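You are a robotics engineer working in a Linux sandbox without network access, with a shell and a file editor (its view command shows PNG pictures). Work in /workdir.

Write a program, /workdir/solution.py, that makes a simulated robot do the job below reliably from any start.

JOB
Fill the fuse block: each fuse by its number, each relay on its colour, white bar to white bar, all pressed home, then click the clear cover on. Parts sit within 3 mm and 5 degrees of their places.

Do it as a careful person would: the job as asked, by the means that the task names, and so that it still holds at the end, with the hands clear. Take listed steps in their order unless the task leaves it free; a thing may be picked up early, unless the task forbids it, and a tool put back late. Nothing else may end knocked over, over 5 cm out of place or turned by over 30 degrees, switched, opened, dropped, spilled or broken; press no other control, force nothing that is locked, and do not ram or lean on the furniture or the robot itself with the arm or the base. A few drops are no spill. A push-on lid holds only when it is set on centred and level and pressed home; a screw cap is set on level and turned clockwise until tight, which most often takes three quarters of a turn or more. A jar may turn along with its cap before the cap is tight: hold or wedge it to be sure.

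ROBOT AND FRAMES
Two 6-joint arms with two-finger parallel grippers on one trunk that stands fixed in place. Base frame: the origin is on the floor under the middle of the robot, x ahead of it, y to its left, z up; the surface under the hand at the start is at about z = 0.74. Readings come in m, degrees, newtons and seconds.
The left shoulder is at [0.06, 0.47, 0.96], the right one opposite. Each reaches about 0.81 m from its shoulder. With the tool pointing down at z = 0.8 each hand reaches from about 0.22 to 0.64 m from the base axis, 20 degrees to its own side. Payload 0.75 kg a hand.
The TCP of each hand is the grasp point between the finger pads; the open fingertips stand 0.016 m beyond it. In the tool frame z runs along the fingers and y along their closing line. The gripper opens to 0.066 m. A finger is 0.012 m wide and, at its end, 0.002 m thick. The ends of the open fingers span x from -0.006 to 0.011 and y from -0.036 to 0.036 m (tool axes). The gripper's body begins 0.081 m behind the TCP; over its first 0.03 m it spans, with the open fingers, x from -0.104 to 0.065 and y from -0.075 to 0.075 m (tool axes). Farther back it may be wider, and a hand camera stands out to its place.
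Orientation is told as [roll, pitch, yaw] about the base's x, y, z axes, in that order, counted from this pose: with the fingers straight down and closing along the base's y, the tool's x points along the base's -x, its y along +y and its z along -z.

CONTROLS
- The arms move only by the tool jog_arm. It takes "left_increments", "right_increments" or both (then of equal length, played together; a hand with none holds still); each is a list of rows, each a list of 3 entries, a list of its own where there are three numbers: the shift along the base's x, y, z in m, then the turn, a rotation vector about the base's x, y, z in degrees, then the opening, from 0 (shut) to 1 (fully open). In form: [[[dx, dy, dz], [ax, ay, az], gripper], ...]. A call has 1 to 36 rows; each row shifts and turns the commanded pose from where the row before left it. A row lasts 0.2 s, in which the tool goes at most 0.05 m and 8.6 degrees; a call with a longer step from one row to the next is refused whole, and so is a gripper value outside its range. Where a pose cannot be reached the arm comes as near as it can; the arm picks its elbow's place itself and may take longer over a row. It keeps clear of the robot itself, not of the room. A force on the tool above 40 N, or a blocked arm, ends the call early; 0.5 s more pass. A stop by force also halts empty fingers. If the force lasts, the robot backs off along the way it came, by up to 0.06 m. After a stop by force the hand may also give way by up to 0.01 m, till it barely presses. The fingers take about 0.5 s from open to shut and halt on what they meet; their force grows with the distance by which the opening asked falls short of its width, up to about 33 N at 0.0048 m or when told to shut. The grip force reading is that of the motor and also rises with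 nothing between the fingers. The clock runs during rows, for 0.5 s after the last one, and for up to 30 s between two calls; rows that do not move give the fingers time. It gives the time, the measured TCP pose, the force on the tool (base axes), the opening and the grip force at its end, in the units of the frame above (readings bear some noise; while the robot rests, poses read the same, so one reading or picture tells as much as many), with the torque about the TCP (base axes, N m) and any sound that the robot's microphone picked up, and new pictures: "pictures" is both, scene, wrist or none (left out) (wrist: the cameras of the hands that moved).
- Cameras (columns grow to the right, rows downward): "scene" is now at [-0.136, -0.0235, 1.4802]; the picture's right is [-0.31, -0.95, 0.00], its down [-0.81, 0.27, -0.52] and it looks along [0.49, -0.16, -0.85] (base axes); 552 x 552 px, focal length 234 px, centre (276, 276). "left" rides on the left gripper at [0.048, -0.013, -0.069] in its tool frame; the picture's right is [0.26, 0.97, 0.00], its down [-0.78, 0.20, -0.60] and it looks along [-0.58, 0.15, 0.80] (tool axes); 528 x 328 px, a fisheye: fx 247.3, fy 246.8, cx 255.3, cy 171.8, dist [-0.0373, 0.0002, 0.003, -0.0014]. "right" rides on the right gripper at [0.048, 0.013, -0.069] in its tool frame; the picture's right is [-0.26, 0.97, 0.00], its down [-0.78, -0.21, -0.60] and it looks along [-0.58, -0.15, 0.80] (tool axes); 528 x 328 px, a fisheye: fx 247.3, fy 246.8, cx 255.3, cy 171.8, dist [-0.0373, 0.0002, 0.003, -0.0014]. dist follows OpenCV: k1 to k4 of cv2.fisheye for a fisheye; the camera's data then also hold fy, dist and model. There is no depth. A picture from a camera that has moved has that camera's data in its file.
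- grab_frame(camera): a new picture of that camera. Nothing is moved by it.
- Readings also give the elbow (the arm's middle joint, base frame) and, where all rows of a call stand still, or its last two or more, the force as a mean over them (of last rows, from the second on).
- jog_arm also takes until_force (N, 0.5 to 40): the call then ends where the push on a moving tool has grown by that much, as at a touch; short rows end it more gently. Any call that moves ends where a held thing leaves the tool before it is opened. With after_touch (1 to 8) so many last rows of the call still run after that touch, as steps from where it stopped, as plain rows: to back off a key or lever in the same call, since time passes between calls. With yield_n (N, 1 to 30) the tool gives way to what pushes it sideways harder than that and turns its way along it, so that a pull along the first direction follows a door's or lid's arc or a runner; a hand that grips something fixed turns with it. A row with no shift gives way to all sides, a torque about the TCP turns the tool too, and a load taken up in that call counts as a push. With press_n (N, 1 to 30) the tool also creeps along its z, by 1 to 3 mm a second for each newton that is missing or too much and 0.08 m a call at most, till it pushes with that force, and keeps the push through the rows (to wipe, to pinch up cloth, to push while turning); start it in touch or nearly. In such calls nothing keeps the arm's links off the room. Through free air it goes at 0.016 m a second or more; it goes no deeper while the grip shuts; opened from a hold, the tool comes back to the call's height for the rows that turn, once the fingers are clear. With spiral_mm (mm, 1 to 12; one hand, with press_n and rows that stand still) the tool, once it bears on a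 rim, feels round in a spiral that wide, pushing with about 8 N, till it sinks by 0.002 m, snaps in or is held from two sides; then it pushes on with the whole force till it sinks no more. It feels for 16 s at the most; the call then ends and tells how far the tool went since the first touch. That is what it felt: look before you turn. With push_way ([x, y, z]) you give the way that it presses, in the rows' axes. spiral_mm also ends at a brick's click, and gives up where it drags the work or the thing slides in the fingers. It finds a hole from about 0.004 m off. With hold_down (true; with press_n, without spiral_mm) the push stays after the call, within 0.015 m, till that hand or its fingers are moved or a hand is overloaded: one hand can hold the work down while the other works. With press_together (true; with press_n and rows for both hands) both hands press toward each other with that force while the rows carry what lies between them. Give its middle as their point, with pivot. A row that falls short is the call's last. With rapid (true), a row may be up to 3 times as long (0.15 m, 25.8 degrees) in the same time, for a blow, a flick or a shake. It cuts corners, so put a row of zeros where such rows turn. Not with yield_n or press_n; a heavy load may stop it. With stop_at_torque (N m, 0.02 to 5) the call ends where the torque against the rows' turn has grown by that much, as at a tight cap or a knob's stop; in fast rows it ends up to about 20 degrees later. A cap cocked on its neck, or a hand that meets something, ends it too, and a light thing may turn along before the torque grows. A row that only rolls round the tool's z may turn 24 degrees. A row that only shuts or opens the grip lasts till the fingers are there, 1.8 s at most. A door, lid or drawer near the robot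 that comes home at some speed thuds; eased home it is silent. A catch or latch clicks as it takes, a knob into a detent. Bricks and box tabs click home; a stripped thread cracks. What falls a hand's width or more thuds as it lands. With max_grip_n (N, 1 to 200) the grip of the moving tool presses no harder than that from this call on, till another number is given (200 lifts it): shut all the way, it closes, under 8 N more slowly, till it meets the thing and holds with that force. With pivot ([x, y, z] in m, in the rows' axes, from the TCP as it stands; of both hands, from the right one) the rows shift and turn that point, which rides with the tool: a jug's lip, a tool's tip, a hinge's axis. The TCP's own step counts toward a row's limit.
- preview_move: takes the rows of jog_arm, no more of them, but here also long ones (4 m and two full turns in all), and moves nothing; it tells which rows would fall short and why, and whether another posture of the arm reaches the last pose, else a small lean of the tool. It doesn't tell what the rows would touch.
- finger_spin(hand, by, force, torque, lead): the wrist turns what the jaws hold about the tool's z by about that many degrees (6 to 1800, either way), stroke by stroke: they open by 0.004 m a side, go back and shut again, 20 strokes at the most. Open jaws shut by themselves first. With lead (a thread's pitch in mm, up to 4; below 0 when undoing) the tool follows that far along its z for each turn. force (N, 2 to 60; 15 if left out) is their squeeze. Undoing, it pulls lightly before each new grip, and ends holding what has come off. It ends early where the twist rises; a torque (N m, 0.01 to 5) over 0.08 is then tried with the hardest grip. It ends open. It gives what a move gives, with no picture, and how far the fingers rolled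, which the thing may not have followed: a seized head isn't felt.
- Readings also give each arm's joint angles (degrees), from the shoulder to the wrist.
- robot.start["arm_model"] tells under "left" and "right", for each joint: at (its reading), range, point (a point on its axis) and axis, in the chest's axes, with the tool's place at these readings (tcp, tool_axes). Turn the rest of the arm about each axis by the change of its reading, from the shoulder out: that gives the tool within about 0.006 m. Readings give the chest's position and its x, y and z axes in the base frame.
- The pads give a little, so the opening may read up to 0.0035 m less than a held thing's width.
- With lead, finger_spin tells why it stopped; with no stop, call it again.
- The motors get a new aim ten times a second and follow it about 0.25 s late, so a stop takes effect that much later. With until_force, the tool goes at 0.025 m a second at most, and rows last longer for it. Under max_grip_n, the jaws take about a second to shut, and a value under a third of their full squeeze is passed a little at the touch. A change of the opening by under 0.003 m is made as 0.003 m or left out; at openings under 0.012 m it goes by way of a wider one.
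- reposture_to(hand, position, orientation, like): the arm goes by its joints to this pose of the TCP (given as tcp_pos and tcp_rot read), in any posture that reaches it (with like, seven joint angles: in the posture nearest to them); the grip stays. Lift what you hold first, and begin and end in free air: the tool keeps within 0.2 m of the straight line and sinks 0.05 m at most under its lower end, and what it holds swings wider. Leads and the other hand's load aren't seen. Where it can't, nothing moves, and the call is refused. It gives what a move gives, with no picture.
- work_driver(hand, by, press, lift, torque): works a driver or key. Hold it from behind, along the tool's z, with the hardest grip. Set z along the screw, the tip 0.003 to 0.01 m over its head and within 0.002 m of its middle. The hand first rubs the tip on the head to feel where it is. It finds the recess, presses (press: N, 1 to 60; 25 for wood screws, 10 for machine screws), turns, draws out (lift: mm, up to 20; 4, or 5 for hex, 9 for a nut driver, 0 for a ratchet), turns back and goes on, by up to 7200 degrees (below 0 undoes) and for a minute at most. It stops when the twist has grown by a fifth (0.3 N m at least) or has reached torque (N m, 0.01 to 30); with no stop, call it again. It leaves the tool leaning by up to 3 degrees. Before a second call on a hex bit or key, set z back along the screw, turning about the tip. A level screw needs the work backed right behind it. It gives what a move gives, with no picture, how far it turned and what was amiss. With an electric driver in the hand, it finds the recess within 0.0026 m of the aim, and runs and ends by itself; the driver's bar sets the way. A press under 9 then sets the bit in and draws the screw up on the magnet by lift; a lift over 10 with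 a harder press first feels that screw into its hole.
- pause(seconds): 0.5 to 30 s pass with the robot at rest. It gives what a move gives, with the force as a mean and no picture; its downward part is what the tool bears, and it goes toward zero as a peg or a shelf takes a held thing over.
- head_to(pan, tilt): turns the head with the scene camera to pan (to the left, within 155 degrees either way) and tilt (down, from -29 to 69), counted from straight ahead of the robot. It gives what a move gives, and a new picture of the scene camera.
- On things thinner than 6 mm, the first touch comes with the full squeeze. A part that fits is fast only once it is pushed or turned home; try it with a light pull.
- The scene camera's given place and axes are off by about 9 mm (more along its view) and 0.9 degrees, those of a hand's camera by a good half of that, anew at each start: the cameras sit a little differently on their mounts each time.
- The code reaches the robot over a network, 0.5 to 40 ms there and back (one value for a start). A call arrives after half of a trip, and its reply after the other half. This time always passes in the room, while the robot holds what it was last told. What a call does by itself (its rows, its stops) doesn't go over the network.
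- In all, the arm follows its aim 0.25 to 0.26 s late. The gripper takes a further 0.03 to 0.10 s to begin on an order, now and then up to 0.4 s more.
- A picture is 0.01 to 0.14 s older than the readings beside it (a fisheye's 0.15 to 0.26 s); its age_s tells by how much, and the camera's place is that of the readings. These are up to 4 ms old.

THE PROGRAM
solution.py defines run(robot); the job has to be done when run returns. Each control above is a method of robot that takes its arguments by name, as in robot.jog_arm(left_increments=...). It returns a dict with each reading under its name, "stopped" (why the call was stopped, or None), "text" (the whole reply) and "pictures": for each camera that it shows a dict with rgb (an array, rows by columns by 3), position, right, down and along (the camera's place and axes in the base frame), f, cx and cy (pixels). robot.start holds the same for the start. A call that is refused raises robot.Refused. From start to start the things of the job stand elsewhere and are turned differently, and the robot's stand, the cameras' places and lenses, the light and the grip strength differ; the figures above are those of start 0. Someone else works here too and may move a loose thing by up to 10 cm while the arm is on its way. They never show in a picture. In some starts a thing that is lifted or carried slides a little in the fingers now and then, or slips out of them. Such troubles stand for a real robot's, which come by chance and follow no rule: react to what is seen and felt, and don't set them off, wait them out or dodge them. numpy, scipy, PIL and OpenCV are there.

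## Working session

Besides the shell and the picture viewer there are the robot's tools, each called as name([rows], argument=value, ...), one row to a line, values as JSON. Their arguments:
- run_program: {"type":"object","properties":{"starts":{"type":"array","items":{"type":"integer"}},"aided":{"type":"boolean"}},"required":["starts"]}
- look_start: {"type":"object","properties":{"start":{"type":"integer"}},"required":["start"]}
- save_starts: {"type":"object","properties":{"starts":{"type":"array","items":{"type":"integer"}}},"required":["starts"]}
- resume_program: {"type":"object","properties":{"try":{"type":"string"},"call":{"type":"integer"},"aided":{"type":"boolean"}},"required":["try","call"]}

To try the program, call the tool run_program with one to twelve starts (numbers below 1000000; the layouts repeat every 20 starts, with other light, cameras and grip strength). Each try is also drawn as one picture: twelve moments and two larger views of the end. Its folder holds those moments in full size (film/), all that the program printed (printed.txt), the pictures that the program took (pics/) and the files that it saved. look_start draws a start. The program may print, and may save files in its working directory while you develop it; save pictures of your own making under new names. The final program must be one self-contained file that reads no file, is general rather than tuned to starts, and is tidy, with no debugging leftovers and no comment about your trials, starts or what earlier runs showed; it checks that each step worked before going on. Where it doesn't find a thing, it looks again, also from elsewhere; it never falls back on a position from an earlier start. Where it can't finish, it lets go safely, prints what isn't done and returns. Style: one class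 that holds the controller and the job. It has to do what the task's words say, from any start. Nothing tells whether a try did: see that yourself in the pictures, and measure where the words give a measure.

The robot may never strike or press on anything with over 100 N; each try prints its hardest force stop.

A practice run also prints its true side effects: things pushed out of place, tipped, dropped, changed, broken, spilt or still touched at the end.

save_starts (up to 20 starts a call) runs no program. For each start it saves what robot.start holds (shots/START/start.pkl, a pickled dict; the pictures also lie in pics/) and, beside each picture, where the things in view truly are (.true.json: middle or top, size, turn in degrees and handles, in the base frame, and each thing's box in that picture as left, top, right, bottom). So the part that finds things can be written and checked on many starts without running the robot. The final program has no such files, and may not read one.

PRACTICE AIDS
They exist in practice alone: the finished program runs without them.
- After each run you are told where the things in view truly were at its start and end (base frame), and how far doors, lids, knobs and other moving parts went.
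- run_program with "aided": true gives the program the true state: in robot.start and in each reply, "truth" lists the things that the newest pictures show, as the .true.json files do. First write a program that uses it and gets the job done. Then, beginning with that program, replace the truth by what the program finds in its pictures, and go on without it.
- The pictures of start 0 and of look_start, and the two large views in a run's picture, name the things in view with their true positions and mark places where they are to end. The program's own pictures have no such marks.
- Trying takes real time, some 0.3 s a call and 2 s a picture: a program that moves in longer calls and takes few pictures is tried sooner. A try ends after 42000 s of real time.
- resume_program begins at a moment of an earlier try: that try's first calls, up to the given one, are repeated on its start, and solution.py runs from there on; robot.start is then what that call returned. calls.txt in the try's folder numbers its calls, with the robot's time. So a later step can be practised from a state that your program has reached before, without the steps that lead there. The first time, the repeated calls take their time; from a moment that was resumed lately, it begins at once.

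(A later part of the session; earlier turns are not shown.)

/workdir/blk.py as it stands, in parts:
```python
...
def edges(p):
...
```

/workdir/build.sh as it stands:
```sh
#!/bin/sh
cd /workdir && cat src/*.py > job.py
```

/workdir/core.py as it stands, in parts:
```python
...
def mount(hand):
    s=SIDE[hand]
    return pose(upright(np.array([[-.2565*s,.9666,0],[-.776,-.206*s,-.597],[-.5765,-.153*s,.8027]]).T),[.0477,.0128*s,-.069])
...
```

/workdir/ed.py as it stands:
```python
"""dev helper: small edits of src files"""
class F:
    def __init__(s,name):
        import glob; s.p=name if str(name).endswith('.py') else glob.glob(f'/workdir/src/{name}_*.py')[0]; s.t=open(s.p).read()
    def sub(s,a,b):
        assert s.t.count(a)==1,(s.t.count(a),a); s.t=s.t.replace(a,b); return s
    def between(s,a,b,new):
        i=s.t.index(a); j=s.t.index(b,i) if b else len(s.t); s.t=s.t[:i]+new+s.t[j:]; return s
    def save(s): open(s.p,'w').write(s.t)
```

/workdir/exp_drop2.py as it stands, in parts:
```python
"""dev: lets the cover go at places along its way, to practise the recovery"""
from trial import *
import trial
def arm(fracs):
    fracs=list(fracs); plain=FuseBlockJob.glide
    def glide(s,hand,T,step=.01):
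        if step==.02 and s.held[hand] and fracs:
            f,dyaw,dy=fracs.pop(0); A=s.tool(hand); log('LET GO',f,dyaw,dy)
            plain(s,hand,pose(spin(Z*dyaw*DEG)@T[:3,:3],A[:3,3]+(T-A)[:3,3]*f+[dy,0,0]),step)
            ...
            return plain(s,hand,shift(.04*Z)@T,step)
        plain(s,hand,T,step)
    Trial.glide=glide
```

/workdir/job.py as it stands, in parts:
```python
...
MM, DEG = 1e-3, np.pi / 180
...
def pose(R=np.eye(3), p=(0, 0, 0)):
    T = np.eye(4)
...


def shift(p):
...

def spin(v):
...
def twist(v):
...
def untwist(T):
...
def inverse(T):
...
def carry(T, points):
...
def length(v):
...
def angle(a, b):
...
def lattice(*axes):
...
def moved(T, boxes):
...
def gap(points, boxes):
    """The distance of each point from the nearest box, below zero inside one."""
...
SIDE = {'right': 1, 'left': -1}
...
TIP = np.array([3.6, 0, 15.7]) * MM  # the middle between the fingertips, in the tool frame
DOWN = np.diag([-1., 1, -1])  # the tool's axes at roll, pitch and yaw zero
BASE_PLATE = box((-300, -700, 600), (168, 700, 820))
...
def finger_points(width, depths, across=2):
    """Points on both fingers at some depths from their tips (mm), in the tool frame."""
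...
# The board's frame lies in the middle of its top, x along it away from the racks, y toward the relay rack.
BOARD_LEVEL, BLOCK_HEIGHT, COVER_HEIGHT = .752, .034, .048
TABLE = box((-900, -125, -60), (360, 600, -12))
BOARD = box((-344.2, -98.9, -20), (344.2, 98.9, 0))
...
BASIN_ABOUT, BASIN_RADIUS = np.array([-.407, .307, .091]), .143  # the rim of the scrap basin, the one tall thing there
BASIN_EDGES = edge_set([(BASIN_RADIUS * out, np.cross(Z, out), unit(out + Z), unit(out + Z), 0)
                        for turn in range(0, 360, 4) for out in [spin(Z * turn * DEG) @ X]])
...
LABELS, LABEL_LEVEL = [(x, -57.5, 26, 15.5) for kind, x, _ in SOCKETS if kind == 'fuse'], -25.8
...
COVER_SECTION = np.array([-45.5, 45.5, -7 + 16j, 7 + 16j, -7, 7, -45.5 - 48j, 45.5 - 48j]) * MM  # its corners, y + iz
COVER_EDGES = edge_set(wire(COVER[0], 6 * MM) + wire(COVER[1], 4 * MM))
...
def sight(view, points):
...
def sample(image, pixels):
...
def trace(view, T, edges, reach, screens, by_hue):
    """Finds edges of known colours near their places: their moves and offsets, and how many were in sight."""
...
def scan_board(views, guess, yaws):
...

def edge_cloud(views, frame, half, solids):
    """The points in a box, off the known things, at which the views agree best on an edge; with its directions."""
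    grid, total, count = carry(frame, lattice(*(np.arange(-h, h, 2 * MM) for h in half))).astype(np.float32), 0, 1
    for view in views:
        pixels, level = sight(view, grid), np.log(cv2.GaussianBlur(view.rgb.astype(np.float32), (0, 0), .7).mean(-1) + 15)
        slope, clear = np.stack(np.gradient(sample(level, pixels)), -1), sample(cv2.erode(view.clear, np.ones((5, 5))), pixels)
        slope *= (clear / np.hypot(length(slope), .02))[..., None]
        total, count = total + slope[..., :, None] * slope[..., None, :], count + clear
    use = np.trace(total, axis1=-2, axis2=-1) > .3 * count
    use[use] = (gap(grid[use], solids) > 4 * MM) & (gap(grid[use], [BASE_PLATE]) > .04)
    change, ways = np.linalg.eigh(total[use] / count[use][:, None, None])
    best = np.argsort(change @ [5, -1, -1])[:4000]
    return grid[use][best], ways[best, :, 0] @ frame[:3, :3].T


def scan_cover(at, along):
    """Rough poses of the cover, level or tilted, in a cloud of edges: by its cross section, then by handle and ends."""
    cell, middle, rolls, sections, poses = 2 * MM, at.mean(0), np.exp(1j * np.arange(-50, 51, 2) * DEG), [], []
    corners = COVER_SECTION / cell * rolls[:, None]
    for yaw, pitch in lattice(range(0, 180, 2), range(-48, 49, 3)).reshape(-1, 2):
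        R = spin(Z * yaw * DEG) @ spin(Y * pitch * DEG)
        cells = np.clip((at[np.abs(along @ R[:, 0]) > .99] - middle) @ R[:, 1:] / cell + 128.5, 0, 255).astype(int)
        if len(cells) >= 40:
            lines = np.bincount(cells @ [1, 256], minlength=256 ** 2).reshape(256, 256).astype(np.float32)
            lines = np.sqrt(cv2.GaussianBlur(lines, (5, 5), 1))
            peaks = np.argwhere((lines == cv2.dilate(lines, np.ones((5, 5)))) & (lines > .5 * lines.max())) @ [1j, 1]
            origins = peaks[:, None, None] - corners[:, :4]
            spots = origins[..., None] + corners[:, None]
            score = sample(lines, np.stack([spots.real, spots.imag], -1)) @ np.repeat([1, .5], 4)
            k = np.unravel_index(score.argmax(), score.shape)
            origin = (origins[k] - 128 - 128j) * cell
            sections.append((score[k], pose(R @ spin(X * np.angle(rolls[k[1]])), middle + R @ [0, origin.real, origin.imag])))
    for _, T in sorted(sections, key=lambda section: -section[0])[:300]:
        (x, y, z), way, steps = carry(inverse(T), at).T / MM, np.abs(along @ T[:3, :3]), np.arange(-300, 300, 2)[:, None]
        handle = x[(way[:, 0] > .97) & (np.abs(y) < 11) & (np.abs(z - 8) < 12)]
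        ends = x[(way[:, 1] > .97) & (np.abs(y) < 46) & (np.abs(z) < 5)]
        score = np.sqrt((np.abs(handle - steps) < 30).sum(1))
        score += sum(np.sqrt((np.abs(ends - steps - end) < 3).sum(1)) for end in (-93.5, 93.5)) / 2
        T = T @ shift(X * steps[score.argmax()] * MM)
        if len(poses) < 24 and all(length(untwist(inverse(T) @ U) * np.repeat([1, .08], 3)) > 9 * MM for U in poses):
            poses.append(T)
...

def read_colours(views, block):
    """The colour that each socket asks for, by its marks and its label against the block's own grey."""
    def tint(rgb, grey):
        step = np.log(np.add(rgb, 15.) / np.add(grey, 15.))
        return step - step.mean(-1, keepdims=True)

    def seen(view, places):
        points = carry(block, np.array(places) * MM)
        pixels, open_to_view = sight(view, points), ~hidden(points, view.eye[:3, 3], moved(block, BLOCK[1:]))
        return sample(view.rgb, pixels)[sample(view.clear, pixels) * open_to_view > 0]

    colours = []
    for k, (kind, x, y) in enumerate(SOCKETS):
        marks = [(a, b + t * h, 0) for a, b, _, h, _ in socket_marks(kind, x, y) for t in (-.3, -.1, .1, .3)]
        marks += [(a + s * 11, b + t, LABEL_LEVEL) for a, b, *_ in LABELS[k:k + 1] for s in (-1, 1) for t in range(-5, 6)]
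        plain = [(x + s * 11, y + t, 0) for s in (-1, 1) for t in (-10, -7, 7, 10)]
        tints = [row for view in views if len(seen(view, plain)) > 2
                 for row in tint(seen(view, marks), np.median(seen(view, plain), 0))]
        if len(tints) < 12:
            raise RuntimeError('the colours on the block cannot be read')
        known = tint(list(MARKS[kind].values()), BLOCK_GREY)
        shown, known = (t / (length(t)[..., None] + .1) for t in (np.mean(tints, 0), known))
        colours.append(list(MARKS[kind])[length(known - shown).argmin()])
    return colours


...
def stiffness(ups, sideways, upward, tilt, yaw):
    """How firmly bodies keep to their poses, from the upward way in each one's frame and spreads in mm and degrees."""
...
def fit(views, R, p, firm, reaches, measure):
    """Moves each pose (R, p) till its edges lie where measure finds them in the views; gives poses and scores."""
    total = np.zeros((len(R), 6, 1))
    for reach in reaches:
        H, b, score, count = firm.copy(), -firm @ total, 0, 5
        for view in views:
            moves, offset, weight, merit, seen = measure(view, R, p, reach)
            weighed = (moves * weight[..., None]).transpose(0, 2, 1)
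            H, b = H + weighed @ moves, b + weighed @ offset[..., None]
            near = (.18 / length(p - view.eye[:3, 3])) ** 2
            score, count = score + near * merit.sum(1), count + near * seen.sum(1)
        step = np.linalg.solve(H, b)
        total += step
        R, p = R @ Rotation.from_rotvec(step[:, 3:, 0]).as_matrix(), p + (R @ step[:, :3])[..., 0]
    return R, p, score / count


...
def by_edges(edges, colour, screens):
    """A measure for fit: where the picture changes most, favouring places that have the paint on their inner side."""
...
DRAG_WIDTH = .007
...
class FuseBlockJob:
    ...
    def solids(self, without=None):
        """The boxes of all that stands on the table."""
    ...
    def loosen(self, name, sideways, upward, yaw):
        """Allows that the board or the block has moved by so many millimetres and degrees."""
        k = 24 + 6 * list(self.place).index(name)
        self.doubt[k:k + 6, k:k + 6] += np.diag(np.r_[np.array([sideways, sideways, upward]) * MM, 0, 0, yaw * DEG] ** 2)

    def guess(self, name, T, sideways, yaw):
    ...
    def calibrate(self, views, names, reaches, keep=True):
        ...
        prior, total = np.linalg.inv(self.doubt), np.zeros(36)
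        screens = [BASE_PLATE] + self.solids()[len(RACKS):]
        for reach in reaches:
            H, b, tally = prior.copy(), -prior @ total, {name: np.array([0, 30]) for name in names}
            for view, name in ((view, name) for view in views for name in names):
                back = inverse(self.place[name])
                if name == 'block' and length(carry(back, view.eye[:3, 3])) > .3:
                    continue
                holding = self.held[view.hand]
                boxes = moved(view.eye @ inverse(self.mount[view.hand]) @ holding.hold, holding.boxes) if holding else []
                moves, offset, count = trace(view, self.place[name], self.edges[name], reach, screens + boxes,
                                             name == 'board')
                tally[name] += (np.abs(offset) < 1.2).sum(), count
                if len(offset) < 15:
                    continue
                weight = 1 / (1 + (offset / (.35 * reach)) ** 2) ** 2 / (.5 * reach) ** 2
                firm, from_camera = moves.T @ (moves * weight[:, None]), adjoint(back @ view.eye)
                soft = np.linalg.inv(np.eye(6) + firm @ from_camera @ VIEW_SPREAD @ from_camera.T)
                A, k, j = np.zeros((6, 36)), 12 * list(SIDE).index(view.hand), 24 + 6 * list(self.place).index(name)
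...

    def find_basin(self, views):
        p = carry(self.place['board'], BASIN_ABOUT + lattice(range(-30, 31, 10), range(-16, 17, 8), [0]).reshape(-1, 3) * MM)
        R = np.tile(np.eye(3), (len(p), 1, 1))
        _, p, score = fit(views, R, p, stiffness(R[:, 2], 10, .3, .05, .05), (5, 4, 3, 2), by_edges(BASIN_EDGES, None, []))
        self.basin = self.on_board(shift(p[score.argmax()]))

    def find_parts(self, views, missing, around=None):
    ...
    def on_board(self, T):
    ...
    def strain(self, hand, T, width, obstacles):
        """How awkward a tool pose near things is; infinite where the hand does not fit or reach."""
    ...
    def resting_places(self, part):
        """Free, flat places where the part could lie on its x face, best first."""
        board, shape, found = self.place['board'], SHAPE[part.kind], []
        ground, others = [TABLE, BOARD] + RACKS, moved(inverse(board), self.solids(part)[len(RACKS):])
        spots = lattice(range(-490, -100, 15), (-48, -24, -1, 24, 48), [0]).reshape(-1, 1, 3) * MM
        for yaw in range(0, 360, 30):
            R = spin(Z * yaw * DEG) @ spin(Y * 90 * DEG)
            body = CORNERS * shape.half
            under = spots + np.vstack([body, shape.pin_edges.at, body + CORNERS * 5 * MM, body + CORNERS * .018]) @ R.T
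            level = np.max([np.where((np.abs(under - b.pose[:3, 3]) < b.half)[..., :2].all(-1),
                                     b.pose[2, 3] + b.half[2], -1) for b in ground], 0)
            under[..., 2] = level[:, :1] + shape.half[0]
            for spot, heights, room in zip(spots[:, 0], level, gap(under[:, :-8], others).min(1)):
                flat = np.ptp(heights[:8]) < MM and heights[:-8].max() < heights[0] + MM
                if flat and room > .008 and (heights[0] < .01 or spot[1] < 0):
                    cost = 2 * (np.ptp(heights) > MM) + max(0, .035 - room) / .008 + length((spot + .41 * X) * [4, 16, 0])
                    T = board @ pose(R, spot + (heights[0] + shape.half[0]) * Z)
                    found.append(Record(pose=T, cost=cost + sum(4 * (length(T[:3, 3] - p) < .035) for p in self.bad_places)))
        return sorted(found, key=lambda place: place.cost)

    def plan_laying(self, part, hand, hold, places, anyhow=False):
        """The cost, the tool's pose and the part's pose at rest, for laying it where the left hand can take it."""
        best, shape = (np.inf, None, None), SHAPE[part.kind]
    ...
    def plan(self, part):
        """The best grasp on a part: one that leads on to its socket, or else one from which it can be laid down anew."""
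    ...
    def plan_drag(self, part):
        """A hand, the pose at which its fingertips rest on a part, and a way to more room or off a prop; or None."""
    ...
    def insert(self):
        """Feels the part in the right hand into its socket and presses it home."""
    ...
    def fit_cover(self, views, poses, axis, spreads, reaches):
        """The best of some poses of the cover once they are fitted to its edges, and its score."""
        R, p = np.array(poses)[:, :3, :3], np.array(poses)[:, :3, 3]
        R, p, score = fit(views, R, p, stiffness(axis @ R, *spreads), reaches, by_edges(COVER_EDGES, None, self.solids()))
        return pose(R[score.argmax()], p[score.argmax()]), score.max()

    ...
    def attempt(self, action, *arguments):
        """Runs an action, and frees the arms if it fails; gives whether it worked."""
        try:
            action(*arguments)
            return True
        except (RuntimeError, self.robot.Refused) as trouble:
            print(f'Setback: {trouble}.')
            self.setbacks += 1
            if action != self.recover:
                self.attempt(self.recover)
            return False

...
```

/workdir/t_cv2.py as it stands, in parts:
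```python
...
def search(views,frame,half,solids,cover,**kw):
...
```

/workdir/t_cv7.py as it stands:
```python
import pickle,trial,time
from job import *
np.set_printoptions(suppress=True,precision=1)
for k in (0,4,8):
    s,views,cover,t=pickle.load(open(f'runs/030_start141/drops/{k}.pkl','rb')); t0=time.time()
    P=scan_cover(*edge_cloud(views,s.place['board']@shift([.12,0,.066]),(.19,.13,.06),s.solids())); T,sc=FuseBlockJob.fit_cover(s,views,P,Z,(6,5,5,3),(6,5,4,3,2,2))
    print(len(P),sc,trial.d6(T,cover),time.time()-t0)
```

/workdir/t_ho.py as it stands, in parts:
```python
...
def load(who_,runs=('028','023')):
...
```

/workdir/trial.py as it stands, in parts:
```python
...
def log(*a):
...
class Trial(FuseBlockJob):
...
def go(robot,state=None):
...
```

resume_program(try="runs/029_start141", call=534, aided=true)

```text
start 141: the program ran to its end; ended at 1234 s after 211 calls; force stops 0; side effects: none; picture: runs/031_start141/film.png
truly, at the start (base frame, m): fuse block middle [0.285, -0.193, 0.769], turned -89.0 degrees; blue cube relay middle [0.323, 0.065, 0.772], turned -89.0 degrees; grey cube relay middle [0.325, -0.035, 0.772], turned -89.0 degrees; green cube relay middle [0.348, 0.177, 0.759], turned 120.0 degrees; brown cube relay middle [0.324, 0.015, 0.772], turned -179.0 degrees; thirty amp fuse middle [0.209, 0.175, 0.744], turned 93.0 degrees; twenty amp fuse middle [0.23, 0.025, 0.771], turned -89.0 degrees; fifty amp fuse middle [0.23, -0.006, 0.771], turned -89.0 degrees; sixty amp fuse middle [0.348, 0.265, 0.744], turned 17.0 degrees; twenty amp fuse middle [0.231, -0.037, 0.771], turned -89.0 degrees; forty amp fuse middle [0.23, 0.056, 0.771], turned -89.0 degrees; clear fuse cover middle [0.285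, -0.43, 0.784], turned -89.0 degrees; sponge middle [0.465, 0.04, 0.756]; multimeter knob middle [0.491, -0.3, 0.776], turned to 0.0 degrees (shut 0.0, open 120.0); lithium cell middle [0.452, -0.2, 0.749], turned -78.0 degrees; spliced wire with shrink sleeve middle [0.472, -0.075, 0.743], turned -76.0 degrees
truly, at the end (base frame, m): fuse block middle [0.285, -0.194, 0.769], turned -89.0 degrees; blue cube relay middle [0.314, -0.126, 0.793], turned -89.0 degrees; grey cube relay middle [0.314, -0.171, 0.794], turned -89.0 degrees; green cube relay middle [0.315, -0.216, 0.794], turned -89.0 degrees; brown cube relay middle [0.315, -0.261, 0.794], turned -89.0 degrees; thirty amp fuse middle [0.271, -0.119, 0.791], turned 91.0 degrees; twenty amp fuse middle [0.272, -0.149, 0.791], turned -89.0 degrees; fifty amp fuse middle [0.272, -0.179, 0.791], turned -89.0 degrees; sixty amp fuse middle [0.273, -0.209, 0.791], turned 91.0 degrees; twenty amp fuse middle [0.273, -0.239, 0.791], turned -89.0 degrees; forty amp fuse middle [0.273, -0.269, 0.791], turned -89.0 degrees; clear fuse cover middle [0.293, -0.194, 0.804], turned -89.0 degrees; red test probe middle [0.45, -0.41, 0.745], turned -90.0 degrees; black test probe middle [0.474, -0.41, 0.745], turned -90.0 degrees; usb hub middle [0.465, 0.44, 0.749], turned -90.0 degrees; multimeter knob middle [0.491, -0.3, 0.776], turned to 0.0 degrees (shut 0.0, open 120.0)
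truly, parts that move: multimeter knob turns from 0 (shut) to 120 (open) degrees: 0 at the start, 0 to 0 on the way, 0 at the end
Setback: the cover has slipped from the right hand.
Setback: the cover has slipped from the right hand.
Setback: the cover has slipped from the right hand.
Setback: the cover has slipped from the right hand.
Setback: the cover has slipped from the right hand.
The block is filled and covered.
end t=1234 calls 745 cpu 54
```

```bash
cd /workdir && grep -E "cover|LET|take|bear|\[[0-9]+\]" runs/031_start141/log.txt | cut -c1-150 | head -70
```

```text
close_cover 534 t=798
   cover 542 sc 0.59 [-0.3  0.1  0.3] [ 0.   0.2 -0.7] err [13.1  1.8 -0.6] yaw 91.3/-89.0
   cover 544 sc 0.52 [ 0.7 -0.4 -0.1] [ 0.   0.  -0.2] err [13.5  2.5 -0.7] yaw 91.1/-89.0
   take 551 [0.5 0.5 0.4] [-0.1  0.1 -0.1] w 13.2 F [ 0.6 -1.5  5.1]
LET GO 0.3 0 0
!! 557 RuntimeError('the cover has slipped from the right hand')
close_cover 559 t=840
   cover 568 sc 0.63 [-0.1  0.5  1.3] [ 0.2 -0.8  0. ] err [12.3  1.9 -0.4] yaw 98.0/-83.0
   cover 570 sc 0.68 [-0.7 -0.2 -0. ] [ 0.  -0.1 -0.1] err [12.6  1.3 -0.5] yaw 97.9/-83.0
   take 577 [-0.  -1.1  0.5] [ 0.1  0.  -0.1] w 13.2 F [-0.8 -2.5  2. ]
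LET GO 0.5 0 0
!! 583 RuntimeError('the cover has slipped from the right hand')
close_cover 585 t=893
   cover 593 sc 0.30 [-21.7 -15.3  12.7] [ 50.4 -36.1 -33. ] err [-44.   19.6  21.2] yaw 87.8/89.0
   cover 601 sc 0.58 [0.3 1.1 0.7] [-2.5 -1.3 -0.2] err [10.6  1.8 -0.9] yaw 89.8/89.0
   cover 603 sc 0.39 [ 0.7 -0.5 -0.4] [-0.   0.  -0.1] err [11.2  2.5 -1. ] yaw 89.6/89.0
   take 611 [0.5 0.3 0.1] [-0.2 -0.  -0.1] w 13.2 F [ 2.6 -1.2  7.6]
LET GO 0.6 0 0
!! 617 RuntimeError('the cover has slipped from the right hand')
close_cover 619 t=964
   cover 627 sc 0.26 [148.4 179.  -35.2] [11.2 21.3 94.8] err [-27.7 -61.6  25.9] yaw 113.2/91.0
   cover 635 sc 0.55 [0.1 0.3 0.6] [-0.8 -2.3 -1. ] err [11.1  1.7 -0.5] yaw 91.3/91.0
   cover 637 sc 0.38 [ 0.6 -0.7 -0.3] [-0.   0.1 -0.5] err [11.8  2.4 -0.6] yaw 90.8/91.0
   take 644 [ 0.9 -1.1  0.5] [0.2 0.  0.2] w 13.2 F [2.2 1.3 5.7]
LET GO 0.5 20 0.02
!! 650 RuntimeError('the cover has slipped from the right hand')
close_cover 652 t=1035
   cover 661 sc 0.28 [ 9.8 -0.9  1.1] [-1.6 -2.2  0.4] err [-74.1 -52.7 -73.2] yaw 100.5/108.0
   cover 670 sc 0.58 [ 0.2 -1.4 -0.7] [-1.3  1.1 -1.9] err [ 9.3  2.1 -0.4] yaw 108.6/108.0
   cover 673 sc 0.47 [-0.3  0.4 -0.3] [-0.3 -0.3 -0.6] err [ 9.   1.8 -0.6] yaw 107.9/108.0
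   take 682 [0.1 0.4 0.3] [0.  0.1 0.1] w 13.2 F [4.3 0.9 0.1]
LET GO 1 0 0
!! 688 RuntimeError('the cover has slipped from the right hand')
close_cover 690 t=1124
   cover 698 sc 0.28 [3.5 9.9 4.5] [70.3 -7.3  1.6] err [-60.8 -67.1  -4.6] yaw 121.4/-89.0
   cover 706 sc 0.53 [-0.9 -0.2  0.1] [ 0.9 -0.2 -0.4] err [11.   1.7 -1. ] yaw 91.7/-89.0
   cover 708 sc 0.48 [ 1.  -0.5 -0.1] [ 0.   0.  -0.1] err [11.5  2.7 -1. ] yaw 91.6/-89.0
   take 715 [0.1 0.3 0.9] [-0.1  0.   0.1] w 13.2 F [-1.   1.2  4.2]
   cover 719 sc 0.64 [-0.3 -0.1 -0.8] [-0.   0.6  0. ] err [10.7  3.1 -1.3] yaw 91.9/-89.0
   bear 728 6  [ 0.  -0.8 10.7] [ 0.  -0.1 -0.1] F [3. 2. 4.] 
   bear 729 11  [-0.2 -1.4  5.4] [-0.2  0.1 -0.1] F [2. 2. 3.] 
   bear 730 14  [ 0.1 -1.5  0.7] [-0.3  0.2 -0.1] F [4. 5. 8.] 
   bear 731 18  [ 0.6 -0.7 -0.5] [-0.1  0.1 -0.1] F [ 3.  3. 19.] 
   bear 732 23  [ 1.2  0.  -1.6] [ 0.  -0.1 -0.1] F [ 3.  3. 24.] CLICK
   bear 733 20  [ 1.1  0.  -1.6] [ 0.1 -0.1 -0.1] F [ 4.  4. 24.] 
   bear 734 0  [ 0.8  0.4 -1.8] [ 0.1 -0.  -0.1] F [4. 5. 6.] 
   cover 744 sc 0.55 [-0.1  0.6 -1.4] [0.5 0.  0. ] err [10.1  2.2 -1.5] yaw -88.5/-89.0
```

```bash
cd /workdir; grep -n -E "blue fuse|!!" runs/029_start143/log.txt | cut -c1-170 | head -24; ls runs/029_start143/st_* | tr '\n' ' ' | sed 's/runs.029_start143.//g' | cut -c1-600; cat t_pl.py
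```

```text
8:   found blue fuse [481. 211. 744.] lead 0.35 err [ 7.1 -2.6  0. ] tilt 90/88
89:inspect 179 t=285 blue fuse
90:   found blue fuse [480. 211. 744.] lead 0.33 err [ 6.7 -2.8  0.1] tilt 90/88
91:  plan blue fuse [480. 211. 744.] lead 0.33 err [ 6.7 -2.8  0.1] tilt 90/88 l LAY c11.5 lean10 sz34+15 roll0 bite10
92:pick 186 t=304 blue fuse
100:!! 203 RuntimeError('the left arm did not get through: stopped in row 4 (left hand): the held thing left the tool; the commanded pose is now the measured one')
101:!! 205 RuntimeError('the blue fuse has slipped from the left hand')
109:   found blue fuse [548. 152. 744.] lead 0.33 err [ 5.3 -2.8  0.2] tilt 90/88
110:inspect 240 t=403 blue fuse
111:   found blue fuse [547. 153. 744.] lead 0.31 err [ 4.9 -1.9  0.2] tilt 90/88
112:  plan blue fuse [547. 153. 744.] lead 0.31 err [ 4.9 -1.9  0.2] tilt 90/88 NONE
113:!! 246 RuntimeError('the blue fuse cannot be grasped as it lies')
114:inspect 248 t=430 blue fuse
115:   found blue fuse [547. 153. 744.] lead 0.39 err [ 5.1 -1.6  0.2] tilt 90/88
116:  plan blue fuse [547. 153. 744.] lead 0.39 err [ 5.1 -1.6  0.2] tilt 90/88 NONE
117:!! 254 RuntimeError('the blue fuse cannot be grasped as it lies')
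287:inspect 581 t=925 blue fuse
288:   found blue fuse [547. 153. 744.] lead 0.37 err [ 5.1 -1.9  0.2] tilt 90/88
289:  plan blue fuse [547. 153. 744.] lead 0.37 err [ 5.1 -1.9  0.2] tilt 90/88 NONE
290:!! 588 RuntimeError('the blue fuse cannot be grasped as it lies')
291:inspect 590 t=951 blue fuse
292:   found blue fuse [548. 153. 744.] lead 0.33 err [ 5.2 -1.8  0.2] tilt 90/88
293:  plan blue fuse [548. 153. 744.] lead 0.33 err [ 5.2 -1.8  0.2] tilt 90/88 NONE
294:!! 596 RuntimeError('the blue fuse cannot be grasped as it lies')
st_0002.pkl st_0034.pkl st_0051.pkl st_0058.pkl st_0077.pkl st_0097.pkl st_0113.pkl st_0128.pkl st_0148.pkl st_0163.pkl st_0179.pkl st_0202.pkl st_0205.pkl st_0207.pkl st_0240.pkl st_0248.pkl st_0256.pkl st_0272.pkl st_0287.pkl st_0303.pkl st_0320.pkl st_0337.pkl st_0344.pkl st_0366.pkl st_0387.pkl st_0402.pkl st_0416.pkl st_0433.pkl st_0455.pkl st_0475.pkl st_0498.pkl st_0515.pkl st_0522.pkl st_0544.pkl st_0564.pkl st_0581.pkl st_0590.pkl st_0598.pkl st_0606.pkl st_0614.pkl st_0622.pkl st_0630.pkl st_0638.pkl st_0646.pkl st_0654.pkl st_0662.pkl st_0670.pkl st_0678.pkl st_0686.pkl st_0694.pkl 
import pickle,sys,time,trial,glob
from job import *
from t_plan import describe
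for f,num in (('028_start126/st_0034',0),('028_start126/st_0052',0),('028_start126/st_0607',0),('028_start126/st_0655',0),('028_start126/st_0677',0),('028_start121/st_0034',0)):
    fs=sorted(glob.glob('runs/'+f[:12]+'/st_*.pkl')); f=min(fs,key=lambda x:abs(int(x[-8:-4])-int(f[-4:])))
    s=pickle.load(open(f,'rb')); s.bad_places=[]; p=s.parts[num]; p.failed=[]; t=time.time()
    d=s.plan_drag(p); print(f,np.round(p.pose[:3,3]/MM),np.round(p.pose[2,:3],2),'  drag',d and (d[0],np.round(d[1][:3,2],2),np.round(d[2]/MM)),'%.1fs'%(time.time()-t))
```

```bash
cd /workdir && python3 - <<'EOF'
from ed import F
f=F(6)
f.between("        touches = [(hand, pose(R, top - R @ (TIP","        for yaw, far in lattice(",'''        tips, touches = finger_points(DRAG_WIDTH, [0]).reshape(-1, 3), []
        for lean in (0 * Y, 30 * Y, -30 * Y, 40 * Y, 35 * X, -35 * X, 46 * X, -46 * X):
            for R in (spin(Z * yaw * DEG) @ spin(lean * DEG) @ DOWN for yaw in range(0, 360, 20)):
                T = pose(R, top - R @ tips[tips @ R[2] < (tips @ R[2]).min() + .5 * MM].mean(0))
                touches += [(self.strain(hand, T, DRAG_WIDTH, obstacles) + abs(lean[0]) / 15, hand, T) for hand in SIDE]
        touches.sort(key=lambda touch: touch[0])
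''').save()
EOF
./build.sh; cat > t_pl2.py <<'EOF'
import pickle,sys,time,trial,glob
from job import *
s=pickle.load(open('runs/029_start143/st_0248.pkl','rb')); s.bad_places=[]
p=[p for p in s.parts if p.name=='blue fuse'][0]; p.failed=[]; t=time.time()
d=s.plan_drag(p); print(np.round(s.on_board(p.pose)/MM),s.plan(p),'  drag',d and (d[0],np.round(d[1][:3,2],2),np.round(d[2]/MM)),'%.1fs'%(time.time()-t))
P=p.pose.copy(); B=s.place['board']
for a in (-150,-120,-90,-70,-50,-30):
    row=[]
    for r in (115,125,135,145,155,170):
        at=carry(B,s.basin+spin(Z*a*DEG)@X*r*MM); p.pose=P.copy(); p.pose[:2,3]=at[:2]
        g=s.plan(p); d=None if g else s.plan_drag(p); row.append('G%.0f'%g.cost if g else 'D%.0f'%(angle(-d[1][:3,2],Z)/DEG) if d else '--')
    print(a,row,flush=True)
EOF
python3 t_pl2.py
```

```text
Traceback (most recent call last):
  File "/workdir/t_pl2.py", line 5, in <module>
    d=s.plan_drag(p); print(np.round(s.on_board(p.pose)/MM),s.plan(p),'  drag',d and (d[0],np.round(d[1][:3,2],2),np.round(d[2]/MM)),'%.1fs'%(time.time()-t))
                                                            ~~~~~~^^^
  File "/workdir/trial.py", line 50, in plan
    g=super().plan(part); log('  plan',part.name,np.round(part.pose[:3,3]/MM),'lead %.2f'%part.lead,s.true_of(part,part.pose),'NONE' if g is None else '%s %s c%.1f lean%.0f sz%.0f+%.0f roll%d bite%.0f'%(g.hand[0],'direct' if g.serves==g.hand else 'LAY',g.cost,angle(-(part.pose@g.tool)[:3,2],Z)/DEG,g.size*1000,(g.opening-g.size)*1000,g.roll,g.bite*1000)); return g
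                                                                                                    ~~~~~~~~~^^^^^^^^^^^^^^^^
  File "/workdir/trial.py", line 38, in true_of
    c=carry(T,[0,0,-SHAPE[part.kind].pin_length/2]); ts=[t for n,t in true_parts(s.robot.truth) if n==part.name]
                                                                                 ^^^^^^^^^^^^^
AttributeError: 'NoneType' object has no attribute 'truth'
```

```bash
cd /workdir && sed -i 's/s\.plan(p)/FuseBlockJob.plan(s,p)/g' t_pl2.py && python3 t_pl2.py
```

```text
[-355.  166.   -8.] namespace(tool=array([[ 0.5,  0. ,  0.9, -0. ],
       [ 0. ,  1. ,  0. ,  0. ],
       [-0.9,  0. ,  0.5, -0. ],
       [ 0. ,  0. ,  0. ,  1. ]]), size=np.float64(0.029), serves=None, roll=np.int64(0), bite=np.float64(0.008987306695894641), cost=np.float64(12.080751637900839), hand='left', opening=np.float64(0.038))   drag ('left', array([ 0.5,  0.2, -0.9]), array([-38., -11.,   0.])) 8.6s
-150 ['--', '--', '--', 'D40', 'G18', 'G17']
-120 ['--', '--', '--', 'D40', 'G12', 'G11']
-90 ['--', '--', 'G12', 'G11', 'G10', 'G10']
-70 ['--', '--', '--', 'D30', 'G11', 'G10']
-50 ['--', '--', '--', 'D40', 'D30', 'G12']
-30 ['--', '--', '--', '--', '--', '--']
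```

```bash
cd /workdir && python3 - <<'EOF'
from ed import F
f=F(6)
f.between("        tips, touches = finger_points(DRAG_WIDTH","        for yaw, far in lattice(",'''        touches = [(hand, pose(R, top - R @ (TIP - np.sign(R[2, 0].round(2)) * 5 * MM * X)))
                   for hand in SIDE for yaw in range(0, 360, 20) for lean in (-40, -30, 0, 30, 40)
                   for R in [spin(Z * yaw * DEG) @ spin(Y * lean * DEG) @ DOWN]]
        touches = sorted(((self.strain(hand, T, DRAG_WIDTH, obstacles), hand, T) for hand, T in touches),
                         key=lambda touch: touch[0])
''').save()
EOF
./build.sh; python3 t_pl2.py | tail -6; python3 t_pl.py; cat > solution.py <<'EOF'
import sys; sys.path.insert(0,'/workdir')
import trial
def run(robot):
    trial.Trial.stop_after=7
    trial.go(robot,'029_start143/st_0207.pkl')
EOF
```

```text
-150 ['--', '--', '--', 'D40', 'G18', 'G17']
-120 ['--', '--', '--', 'D40', 'G12', 'G11']
-90 ['--', '--', 'G12', 'G11', 'G10', 'G10']
-70 ['--', '--', '--', 'D30', 'G11', 'G10']
-50 ['--', '--', '--', 'D40', 'D30', 'G12']
-30 ['--', '--', '--', '--', '--', '--']
runs/028_start126/st_0034.pkl [230. 142. 752.] [-0.8 -0.6  0. ]   drag ('left', array([ 0.,  0., -1.]), array([46., 46., -0.])) 2.3s
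runs/028_start126/st_0052.pkl [294. 158. 751.] [-0.8 -0.6  0.1]   drag ('left', array([ 0.,  0., -1.]), array([ 0., 40., -0.])) 1.5s
runs/028_start126/st_0607.pkl [290. 160. 751.] [-0.8 -0.6 -0. ]   drag ('left', array([ 0.,  0., -1.]), array([ 0., 40., -0.])) 2.9s
runs/028_start126/st_0655.pkl [262. 142. 751.] [-0.8 -0.5  0.1]   drag ('left', array([ 0.,  0., -1.]), array([20., 35., -0.])) 2.4s
runs/028_start126/st_0677.pkl [282. 185. 749.] [-0.9 -0.5  0. ]   drag ('left', array([ 0.,  0., -1.]), array([11., 39., -0.])) 4.4s
runs/028_start121/st_0034.pkl [218. 169. 744.] [-1.  0.  0.]   drag ('left', array([-0.4, -0.3, -0.9]), array([56., 34., -0.])) 5.6s
```

resume_program(try="runs/029_start143", call=207, aided=true)

```text
start 143: the program ran to its end; ended at 568 s after 145 calls; force stops 0; side effects: none; picture: runs/032_start143/film.png
truly, at the start (base frame, m): fuse block middle [0.388, -0.202, 0.769], turned -89.0 degrees; blue cube relay middle [0.424, 0.057, 0.772], turned -89.0 degrees; grey cube relay middle [0.426, -0.043, 0.772], turned -89.0 degrees; green cube relay middle [0.423, 0.213, 0.754], turned 95.0 degrees; brown cube relay middle [0.425, 0.007, 0.772], turned -179.0 degrees; thirty amp fuse middle [0.352, 0.118, 0.77], turned -3.0 degrees; twenty amp fuse middle [0.331, 0.016, 0.771], turned -89.0 degrees; fifty amp fuse middle [0.332, -0.015, 0.771], turned -89.0 degrees; sixty amp fuse middle [0.477, 0.208, 0.744], turned -61.0 degrees; twenty amp fuse middle [0.332, -0.046, 0.771], turned -89.0 degrees; forty amp fuse middle [0.33, 0.047, 0.771], turned -89.0 degrees; clear fuse cover middle [0.389, -0.439, 0.784], turned -89.0 degrees; blue work board middle [0.384, -0.202, 0.753], turned -89.0 degrees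; sponge middle [0.565, 0.04, 0.756]; lithium cell middle [0.552, -0.2, 0.749], turned -78.0 degrees; spliced wire with shrink sleeve middle [0.572, -0.075, 0.743], turned -76.0 degrees
truly, at the end (base frame, m): fuse block middle [0.388, -0.202, 0.769], turned -89.0 degrees; blue cube relay middle [0.424, 0.057, 0.772], turned -89.0 degrees; grey cube relay middle [0.426, -0.043, 0.772], turned -89.0 degrees; green cube relay middle [0.423, 0.213, 0.754], turned 95.0 degrees; brown cube relay middle [0.425, 0.007, 0.772], turned -179.0 degrees; thirty amp fuse middle [0.374, -0.128, 0.791], turned -89.0 degrees; twenty amp fuse middle [0.374, -0.158, 0.791], turned 91.0 degrees; fifty amp fuse middle [0.375, -0.188, 0.791], turned -89.0 degrees; sixty amp fuse middle [0.376, -0.218, 0.791], turned -89.0 degrees; twenty amp fuse middle [0.355, 0.172, 0.744], turned 61.0 degrees; forty amp fuse middle [0.33, 0.046, 0.771], turned -89.0 degrees; clear fuse cover middle [0.389, -0.439, 0.784], turned -89.0 degrees; blue work board middle [0.384, -0.202, 0.753], turned -89.0 degrees; red test probe middle [0.55, -0.41, 0.745], turned -90.0 degrees; black test probe middle [0.574, -0.41, 0.745], turned -90.0 degrees; memory stick middle [0.565, 0.468, 0.775], turned -90.0 degrees
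truly, parts that move: multimeter knob turns from 0 (shut) to 120 (open) degrees: 0 at the start, 0 to 0 on the way, 0 at the end
Not in place: yellow fuse, orange fuse, blue relay, grey relay, green relay, brown relay, cover
end t=568 calls 352 cpu 9
```

```bash
cd /workdir; for f in src/*.py; do awk -v f=$f 'length>120{print f":"NR": "length": "$0}' $f; done; python3 - <<'EOF'
import ast,re,collections
t=open('/workdir/job.py').read(); tree=ast.parse(t)
names=collections.Counter(re.findall(r'[A-Za-z_]\w*',t))
defs=[n.name for n in ast.walk(tree) if isinstance(n,(ast.FunctionDef,ast.ClassDef))]+[x.id for n in tree.body if isinstance(n,ast.Assign) for tg in n.targets for x in ast.walk(tg) if isinstance(x,ast.Name)]
print('unused',[d for d in defs if names[d]<2])
kw={k.arg for n in ast.walk(tree) if isinstance(n,ast.Call) and getattr(n.func,'id','')=='Record' for k in n.keywords if k.arg}
print('fields unread',[k for k in kw if not re.search(r'\.'+k+r'\b',t)])
for fn in ast.walk(tree):
    if isinstance(fn,ast.FunctionDef):
        st={x.id for x in ast.walk(fn) if isinstance(x,ast.Name) and isinstance(x.ctx,ast.Store)}|{a.arg for a in fn.args.args}
        ld={x.id for x in ast.walk(fn) if isinstance(x,ast.Name) and isinstance(x.ctx,ast.Load)}
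        u=st-ld-{'_','self'}
        if u: print(fn.name,u)
EOF
```

```text
src/3_vision.py:207: 122:         pixels, level = sight(view, grid), np.log(cv2.GaussianBlur(view.rgb.astype(np.float32), (0, 0), .7).mean(-1) + 15)
src/3_vision.py:208: 127:         slope, clear = np.stack(np.gradient(sample(level, pixels)), -1), sample(cv2.erode(view.clear, np.ones((5, 5))), pixels)
src/3_vision.py:234: 126:             sections.append((score[k], pose(R @ spin(X * np.angle(rolls[k[1]])), middle + R @ [0, origin.real, origin.imag])))
src/3_vision.py:236: 121:         (x, y, z), way, steps = carry(inverse(T), at).T / MM, np.abs(along @ T[:3, :3]), np.arange(-300, 300, 2)[:, None]
src/3_vision.py:261: 122:         marks += [(a + s * 11, b + t, LABEL_LEVEL) for a, b, *_ in LABELS[k:k + 1] for s in (-1, 1) for t in range(-5, 6)]
src/4_parts.py:179: 123:         R, p, score = fit(views, R, np.tile(point, (len(R), 1)), stiffness(R[:, 2], 20, 10, spread, 60), (12, 10, 8, 6, 5),
src/4_parts.py:215: 121:         lines += [(s * Z, X, np.array([0, y * MM, -shape.pin_length / 2]), 3) for s in (-1, 1) for _, y, _ in shape.pins]
src/5_control.py:30: 121:                'left': [(x, y, side, 25, 240) for x in (-560, -470, -340, -220) for y, side in ((-50, 180), (150, -90))]}
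src/5_control.py:278: 121:         self.doubt[k:k + 6, k:k + 6] += np.diag(np.r_[np.array([sideways, sideways, upward]) * MM, 0, 0, yaw * DEG] ** 2)
src/5_control.py:301: 121:                 boxes = moved(view.eye @ inverse(self.mount[view.hand]) @ holding.hold, holding.boxes) if holding else []
src/5_control.py:317: 122:                 self.offset[hand], self.mount[hand] = self.offset[hand] + change[:6], self.mount[hand] @ twist(change[6:])
src/5_control.py:333: 121:         self.place['board'] = scan_board([scene], pose(spin(Z * -90 * DEG), (.35, -.15, BOARD_LEVEL)), range(-30, 31, 2))
src/5_control.py:362: 125:         p = carry(self.place['board'], BASIN_ABOUT + lattice(range(-30, 31, 10), range(-16, 17, 8), [0]).reshape(-1, 3) * MM)
src/5_control.py:364: 123:         _, p, score = fit(views, R, p, stiffness(R[:, 2], 10, .3, .05, .05), (5, 4, 3, 2), by_edges(BASIN_EDGES, None, []))
src/6_job.py:73: 122:                     cost = 2 * (np.ptp(heights) > MM) + max(0, .035 - room) / .008 + length((spot + .41 * X) * [4, 16, 0])
src/6_job.py:75: 125:                     found.append(Record(pose=T, cost=cost + sum(4 * (length(T[:3, 3] - p) < .035) for p in self.bad_places)))
src/6_job.py:102: 121:         """The best grasp on a part: one that leads on to its socket, or else one from which it can be laid down anew."""
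src/6_job.py:400: 122:         R, p, score = fit(views, R, p, stiffness(axis @ R, *spreads), reaches, by_edges(COVER_EDGES, None, self.solids()))
unused ['__init__']
fields unread []
```

```bash
cd /workdir && python3 - <<'EOF'
from ed import F
f=F(3)
f.between("def edge_cloud(", "def read_colours(", '''def edge_cloud(views, frame, half, solids):
    """The points in a box, off the known things, at which the views agree best on an edge; with its directions."""
    grid, total, count = carry(frame, lattice(*(np.arange(-h, h, 2 * MM) for h in half))).astype(np.float32), 0, 1
    for view in views:
        level = np.log(cv2.GaussianBlur(view.rgb.astype(np.float32), (0, 0), .7).mean(-1) + 15)
        pixels = sight(view, grid)
        clear, slope = sample(cv2.erode(view.clear, np.ones((5, 5))), pixels), np.gradient(sample(level, pixels))
        slope = np.stack(slope, -1)
        slope *= (clear / np.hypot(length(slope), .02))[..., None]
        total, count = total + slope[..., :, None] * slope[..., None, :], count + clear
    use = np.trace(total, axis1=-2, axis2=-1) > .3 * count
    use[use] = (gap(grid[use], solids) > 4 * MM) & (gap(grid[use], [BASE_PLATE]) > .04)
    change, ways = np.linalg.eigh(total[use] / count[use][:, None, None])
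    best = np.argsort(change @ [5, -1, -1])[:4000]
    return grid[use][best], ways[best, :, 0] @ frame[:3, :3].T


def cover_sections(at, along):
    """Poses, best first, in which the cover's cross section meets the lines in a cloud of edges."""
    cell, middle, rolls, found = 2 * MM, at.mean(0), np.arange(-50, 51, 2) * DEG, []
    corners = COVER_SECTION / cell * np.exp(1j * rolls[:, None])
    for yaw, pitch in lattice(range(0, 180, 2), range(-48, 49, 3)).reshape(-1, 2):
        R = spin(Z * yaw * DEG) @ spin(Y * pitch * DEG)
        cells = np.clip((at[np.abs(along @ R[:, 0]) > .99] - middle) @ R[:, 1:] / cell + 128.5, 0, 255).astype(int)
        if len(cells) < 40:
            continue
        lines = np.bincount(cells @ [1, 256], minlength=256 ** 2).reshape(256, 256).astype(np.float32)
        lines = np.sqrt(cv2.GaussianBlur(lines, (5, 5), 1))
        peaks = np.argwhere((lines == cv2.dilate(lines, np.ones((5, 5)))) & (lines > .5 * lines.max())) @ [1j, 1]
        origins = peaks[:, None, None] - corners[:, :4]
        spots = origins[..., None] + corners[:, None]
        score = sample(lines, np.stack([spots.real, spots.imag], -1)) @ np.repeat([1, .5], 4)
        k = np.unravel_index(score.argmax(), score.shape)
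        origin = (origins[k] - 128 - 128j) * cell
        found.append((score[k], pose(R @ spin(X * rolls[k[1]]), middle + R @ [0, origin.real, origin.imag])))
    return [T for _, T in sorted(found, key=lambda section: -section[0])]


def scan_cover(at, along):
    """Rough poses of the cover, level or tilted, in a cloud of edges; its handle and ends place it lengthwise."""
    poses, steps = [], np.arange(-300, 300, 2)[:, None]
    for T in cover_sections(at, along)[:300]:
        (x, y, z), way = carry(inverse(T), at).T / MM, np.abs(along @ T[:3, :3])
        handle = x[(way[:, 0] > .97) & (np.abs(y) < 11) & (np.abs(z - 8) < 12)]
        ends = x[(way[:, 1] > .97) & (np.abs(y) < 46) & (np.abs(z) < 5)]
        score = np.sqrt((np.abs(handle - steps) < 30).sum(1))
        score += sum(np.sqrt((np.abs(ends - steps - end) < 3).sum(1)) for end in (-93.5, 93.5)) / 2
        T = T @ shift(X * steps[score.argmax()] * MM)
        if all(length(untwist(inverse(T) @ other) * np.repeat([1, .08], 3)) > 9 * MM for other in poses):
            poses.append(T)
        if len(poses) == 24:
            break
    return poses


''')
f.sub("""        clear, slope = sample(cv2.erode(view.clear, np.ones((5, 5))), pixels), np.gradient(sample(level, pixels))
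        slope = np.stack(slope, -1)
""","""        clear = sample(cv2.erode(view.clear, np.ones((5, 5))), pixels)
        slope = np.stack(np.gradient(sample(level, pixels)), -1)
""")
f.sub("""for a, b, *_ in LABELS[k:k + 1] for s in (-1, 1) for t in range(-5, 6)]""","""for a, b, *_ in LABELS[k:k + 1]
                  for s in (-1, 1) for t in range(-5, 6)]""").save()
f=F(4)
f.sub("""        R, p, score = fit(views, R, np.tile(point, (len(R), 1)), stiffness(R[:, 2], 20, 10, spread, 60), (12, 10, 8, 6, 5),
                          outline)
""","""        firm = stiffness(R[:, 2], 20, 10, spread, 60)
        R, p, score = fit(views, R, np.tile(point, (len(R), 1)), firm, (12, 10, 8, 6, 5), outline)
""")
f.sub("""        lines += [(s * Z, X, np.array([0, y * MM, -shape.pin_length / 2]), 3) for s in (-1, 1) for _, y, _ in shape.pins]""","""        lines += [(s * Z, X, y * MM * Y - shape.pin_length / 2 * Z, 3) for s in (-1, 1) for _, y, _ in shape.pins]""")
f.sub("H, b, score, count = firm.copy(), -firm @ total, 0, 5","H, b, score, count = firm.copy(), -firm @ total, np.zeros(len(R)), 5").save()
f=F(5)
f.sub("""for x in (-560, -470, -340, -220) for y, side in ((-50, 180), (150, -90))]}""","""for x in (-560, -470, -340, -220)
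                        for y, side in ((-50, 180), (150, -90))]}""")
f.sub("""        k = 24 + 6 * list(self.place).index(name)
        self.doubt[k:k + 6, k:k + 6] += np.diag(np.r_[np.array([sideways, sideways, upward]) * MM, 0, 0, yaw * DEG] ** 2)
""","""        k = 24 + 6 * list(self.place).index(name)
        self.doubt[k:k + 6, k:k + 6] += np.diag(np.square([sideways * MM, sideways * MM, upward * MM, 0, 0, yaw * DEG]))
""")
f.sub("""                holding = self.held[view.hand]
                boxes = moved(view.eye @ inverse(self.mount[view.hand]) @ holding.hold, holding.boxes) if holding else []
""","""                held = self.held[view.hand]
                boxes = moved(view.eye @ inverse(self.mount[view.hand]) @ held.hold, held.boxes) if held else []
""")
f.sub("""                self.offset[hand], self.mount[hand] = self.offset[hand] + change[:6], self.mount[hand] @ twist(change[6:])
""","""                self.offset[hand] = self.offset[hand] + change[:6]
                self.mount[hand] = self.mount[hand] @ twist(change[6:])
""")
f.sub("""scan_board([scene], pose(spin(Z * -90 * DEG), (.35, -.15, BOARD_LEVEL)), range(-30, 31, 2))""","""scan_board([scene], BOARD_SEARCH, range(-30, 31, 2))""")
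f.between("    def find_basin(","        self.basin = self.on_board(",'''    def find_basin(self, views):
        about = BASIN_ABOUT + lattice(range(-30, 31, 10), range(-16, 17, 8), [0]).reshape(-1, 3) * MM
        R, rim = np.tile(np.eye(3), (len(about), 1, 1)), by_edges(BASIN_EDGES, None, [])
        firm = stiffness(R[:, 2], 10, .3, .05, .05)
        _, p, score = fit(views, R, carry(self.place['board'], about), firm, (5, 4, 3, 2), rim)
''').save()
f=F(2)
f.sub("BOARD_LEVEL, BLOCK_HEIGHT, COVER_HEIGHT = .752, .034, .048\n","BOARD_SEARCH = pose(spin(Z * -90 * DEG), (.35, -.15, .752))  # the middle of the square in which it is looked for\nBLOCK_HEIGHT, COVER_HEIGHT = .034, .048\n").save()
f=F(6)
f.sub("""                    cost = 2 * (np.ptp(heights) > MM) + max(0, .035 - room) / .008 + length((spot + .41 * X) * [4, 16, 0])
                    T = board @ pose(R, spot + (heights[0] + shape.half[0]) * Z)
                    found.append(Record(pose=T, cost=cost + sum(4 * (length(T[:3, 3] - p) < .035) for p in self.bad_places)))
""","""                    T = board @ pose(R, spot + (heights[0] + shape.half[0]) * Z)
                    cost = 2 * (np.ptp(heights) > MM) + max(0, .035 - room) / .008
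                    cost += length((spot + .41 * X) * [4, 16, 0])
                    cost += sum(4 * (length(T[:3, 3] - p) < .035) for p in self.bad_places)
                    found.append(Record(pose=T, cost=cost))
""")
f.sub("one that leads on to its socket, or else one from which it can be laid down anew.","one that leads on to its socket, or else one to lay it down anew.")
f.sub("""        R, p = np.array(poses)[:, :3, :3], np.array(poses)[:, :3, 3]
        R, p, score = fit(views, R, p, stiffness(axis @ R, *spreads), reaches, by_edges(COVER_EDGES, None, self.solids()))
""","""        R, p, edges = np.array(poses)[:, :3, :3], np.array(poses)[:, :3, 3], by_edges(COVER_EDGES, None, self.solids())
        R, p, score = fit(views, R, p, stiffness(axis @ R, *spreads), reaches, edges)
""")
f.sub("except (RuntimeError, self.robot.Refused) as trouble:","except (RuntimeError, ValueError, self.robot.Refused) as trouble:").save()
EOF
./build.sh; grep -c BOARD_LEVEL job.py; awk 'length>120{print NR": "length}' job.py; python3 t_cv7.py
cat > solution.py <<'EOF'
import sys; sys.path.insert(0,'/workdir')
import trial
def run(robot):
    trial.go(robot)
EOF
cp solution.py driver.py; df -h /workdir | tail -1
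```

```text
0
24 0.5408677890732332 [ 0.2 -0.   0. ] [   0.    0. -180.] 7.886352777481079
24 0.581688571217568 [-0. -0.  0.] [ 0. -0. -0.] 7.44019079208374
24 0.5847381289586053 [ 0.  0. -0.] [  -0.   -0. -180.] 7.641726493835449
/dev/vda        252G  9.3G   72G  12% /
```

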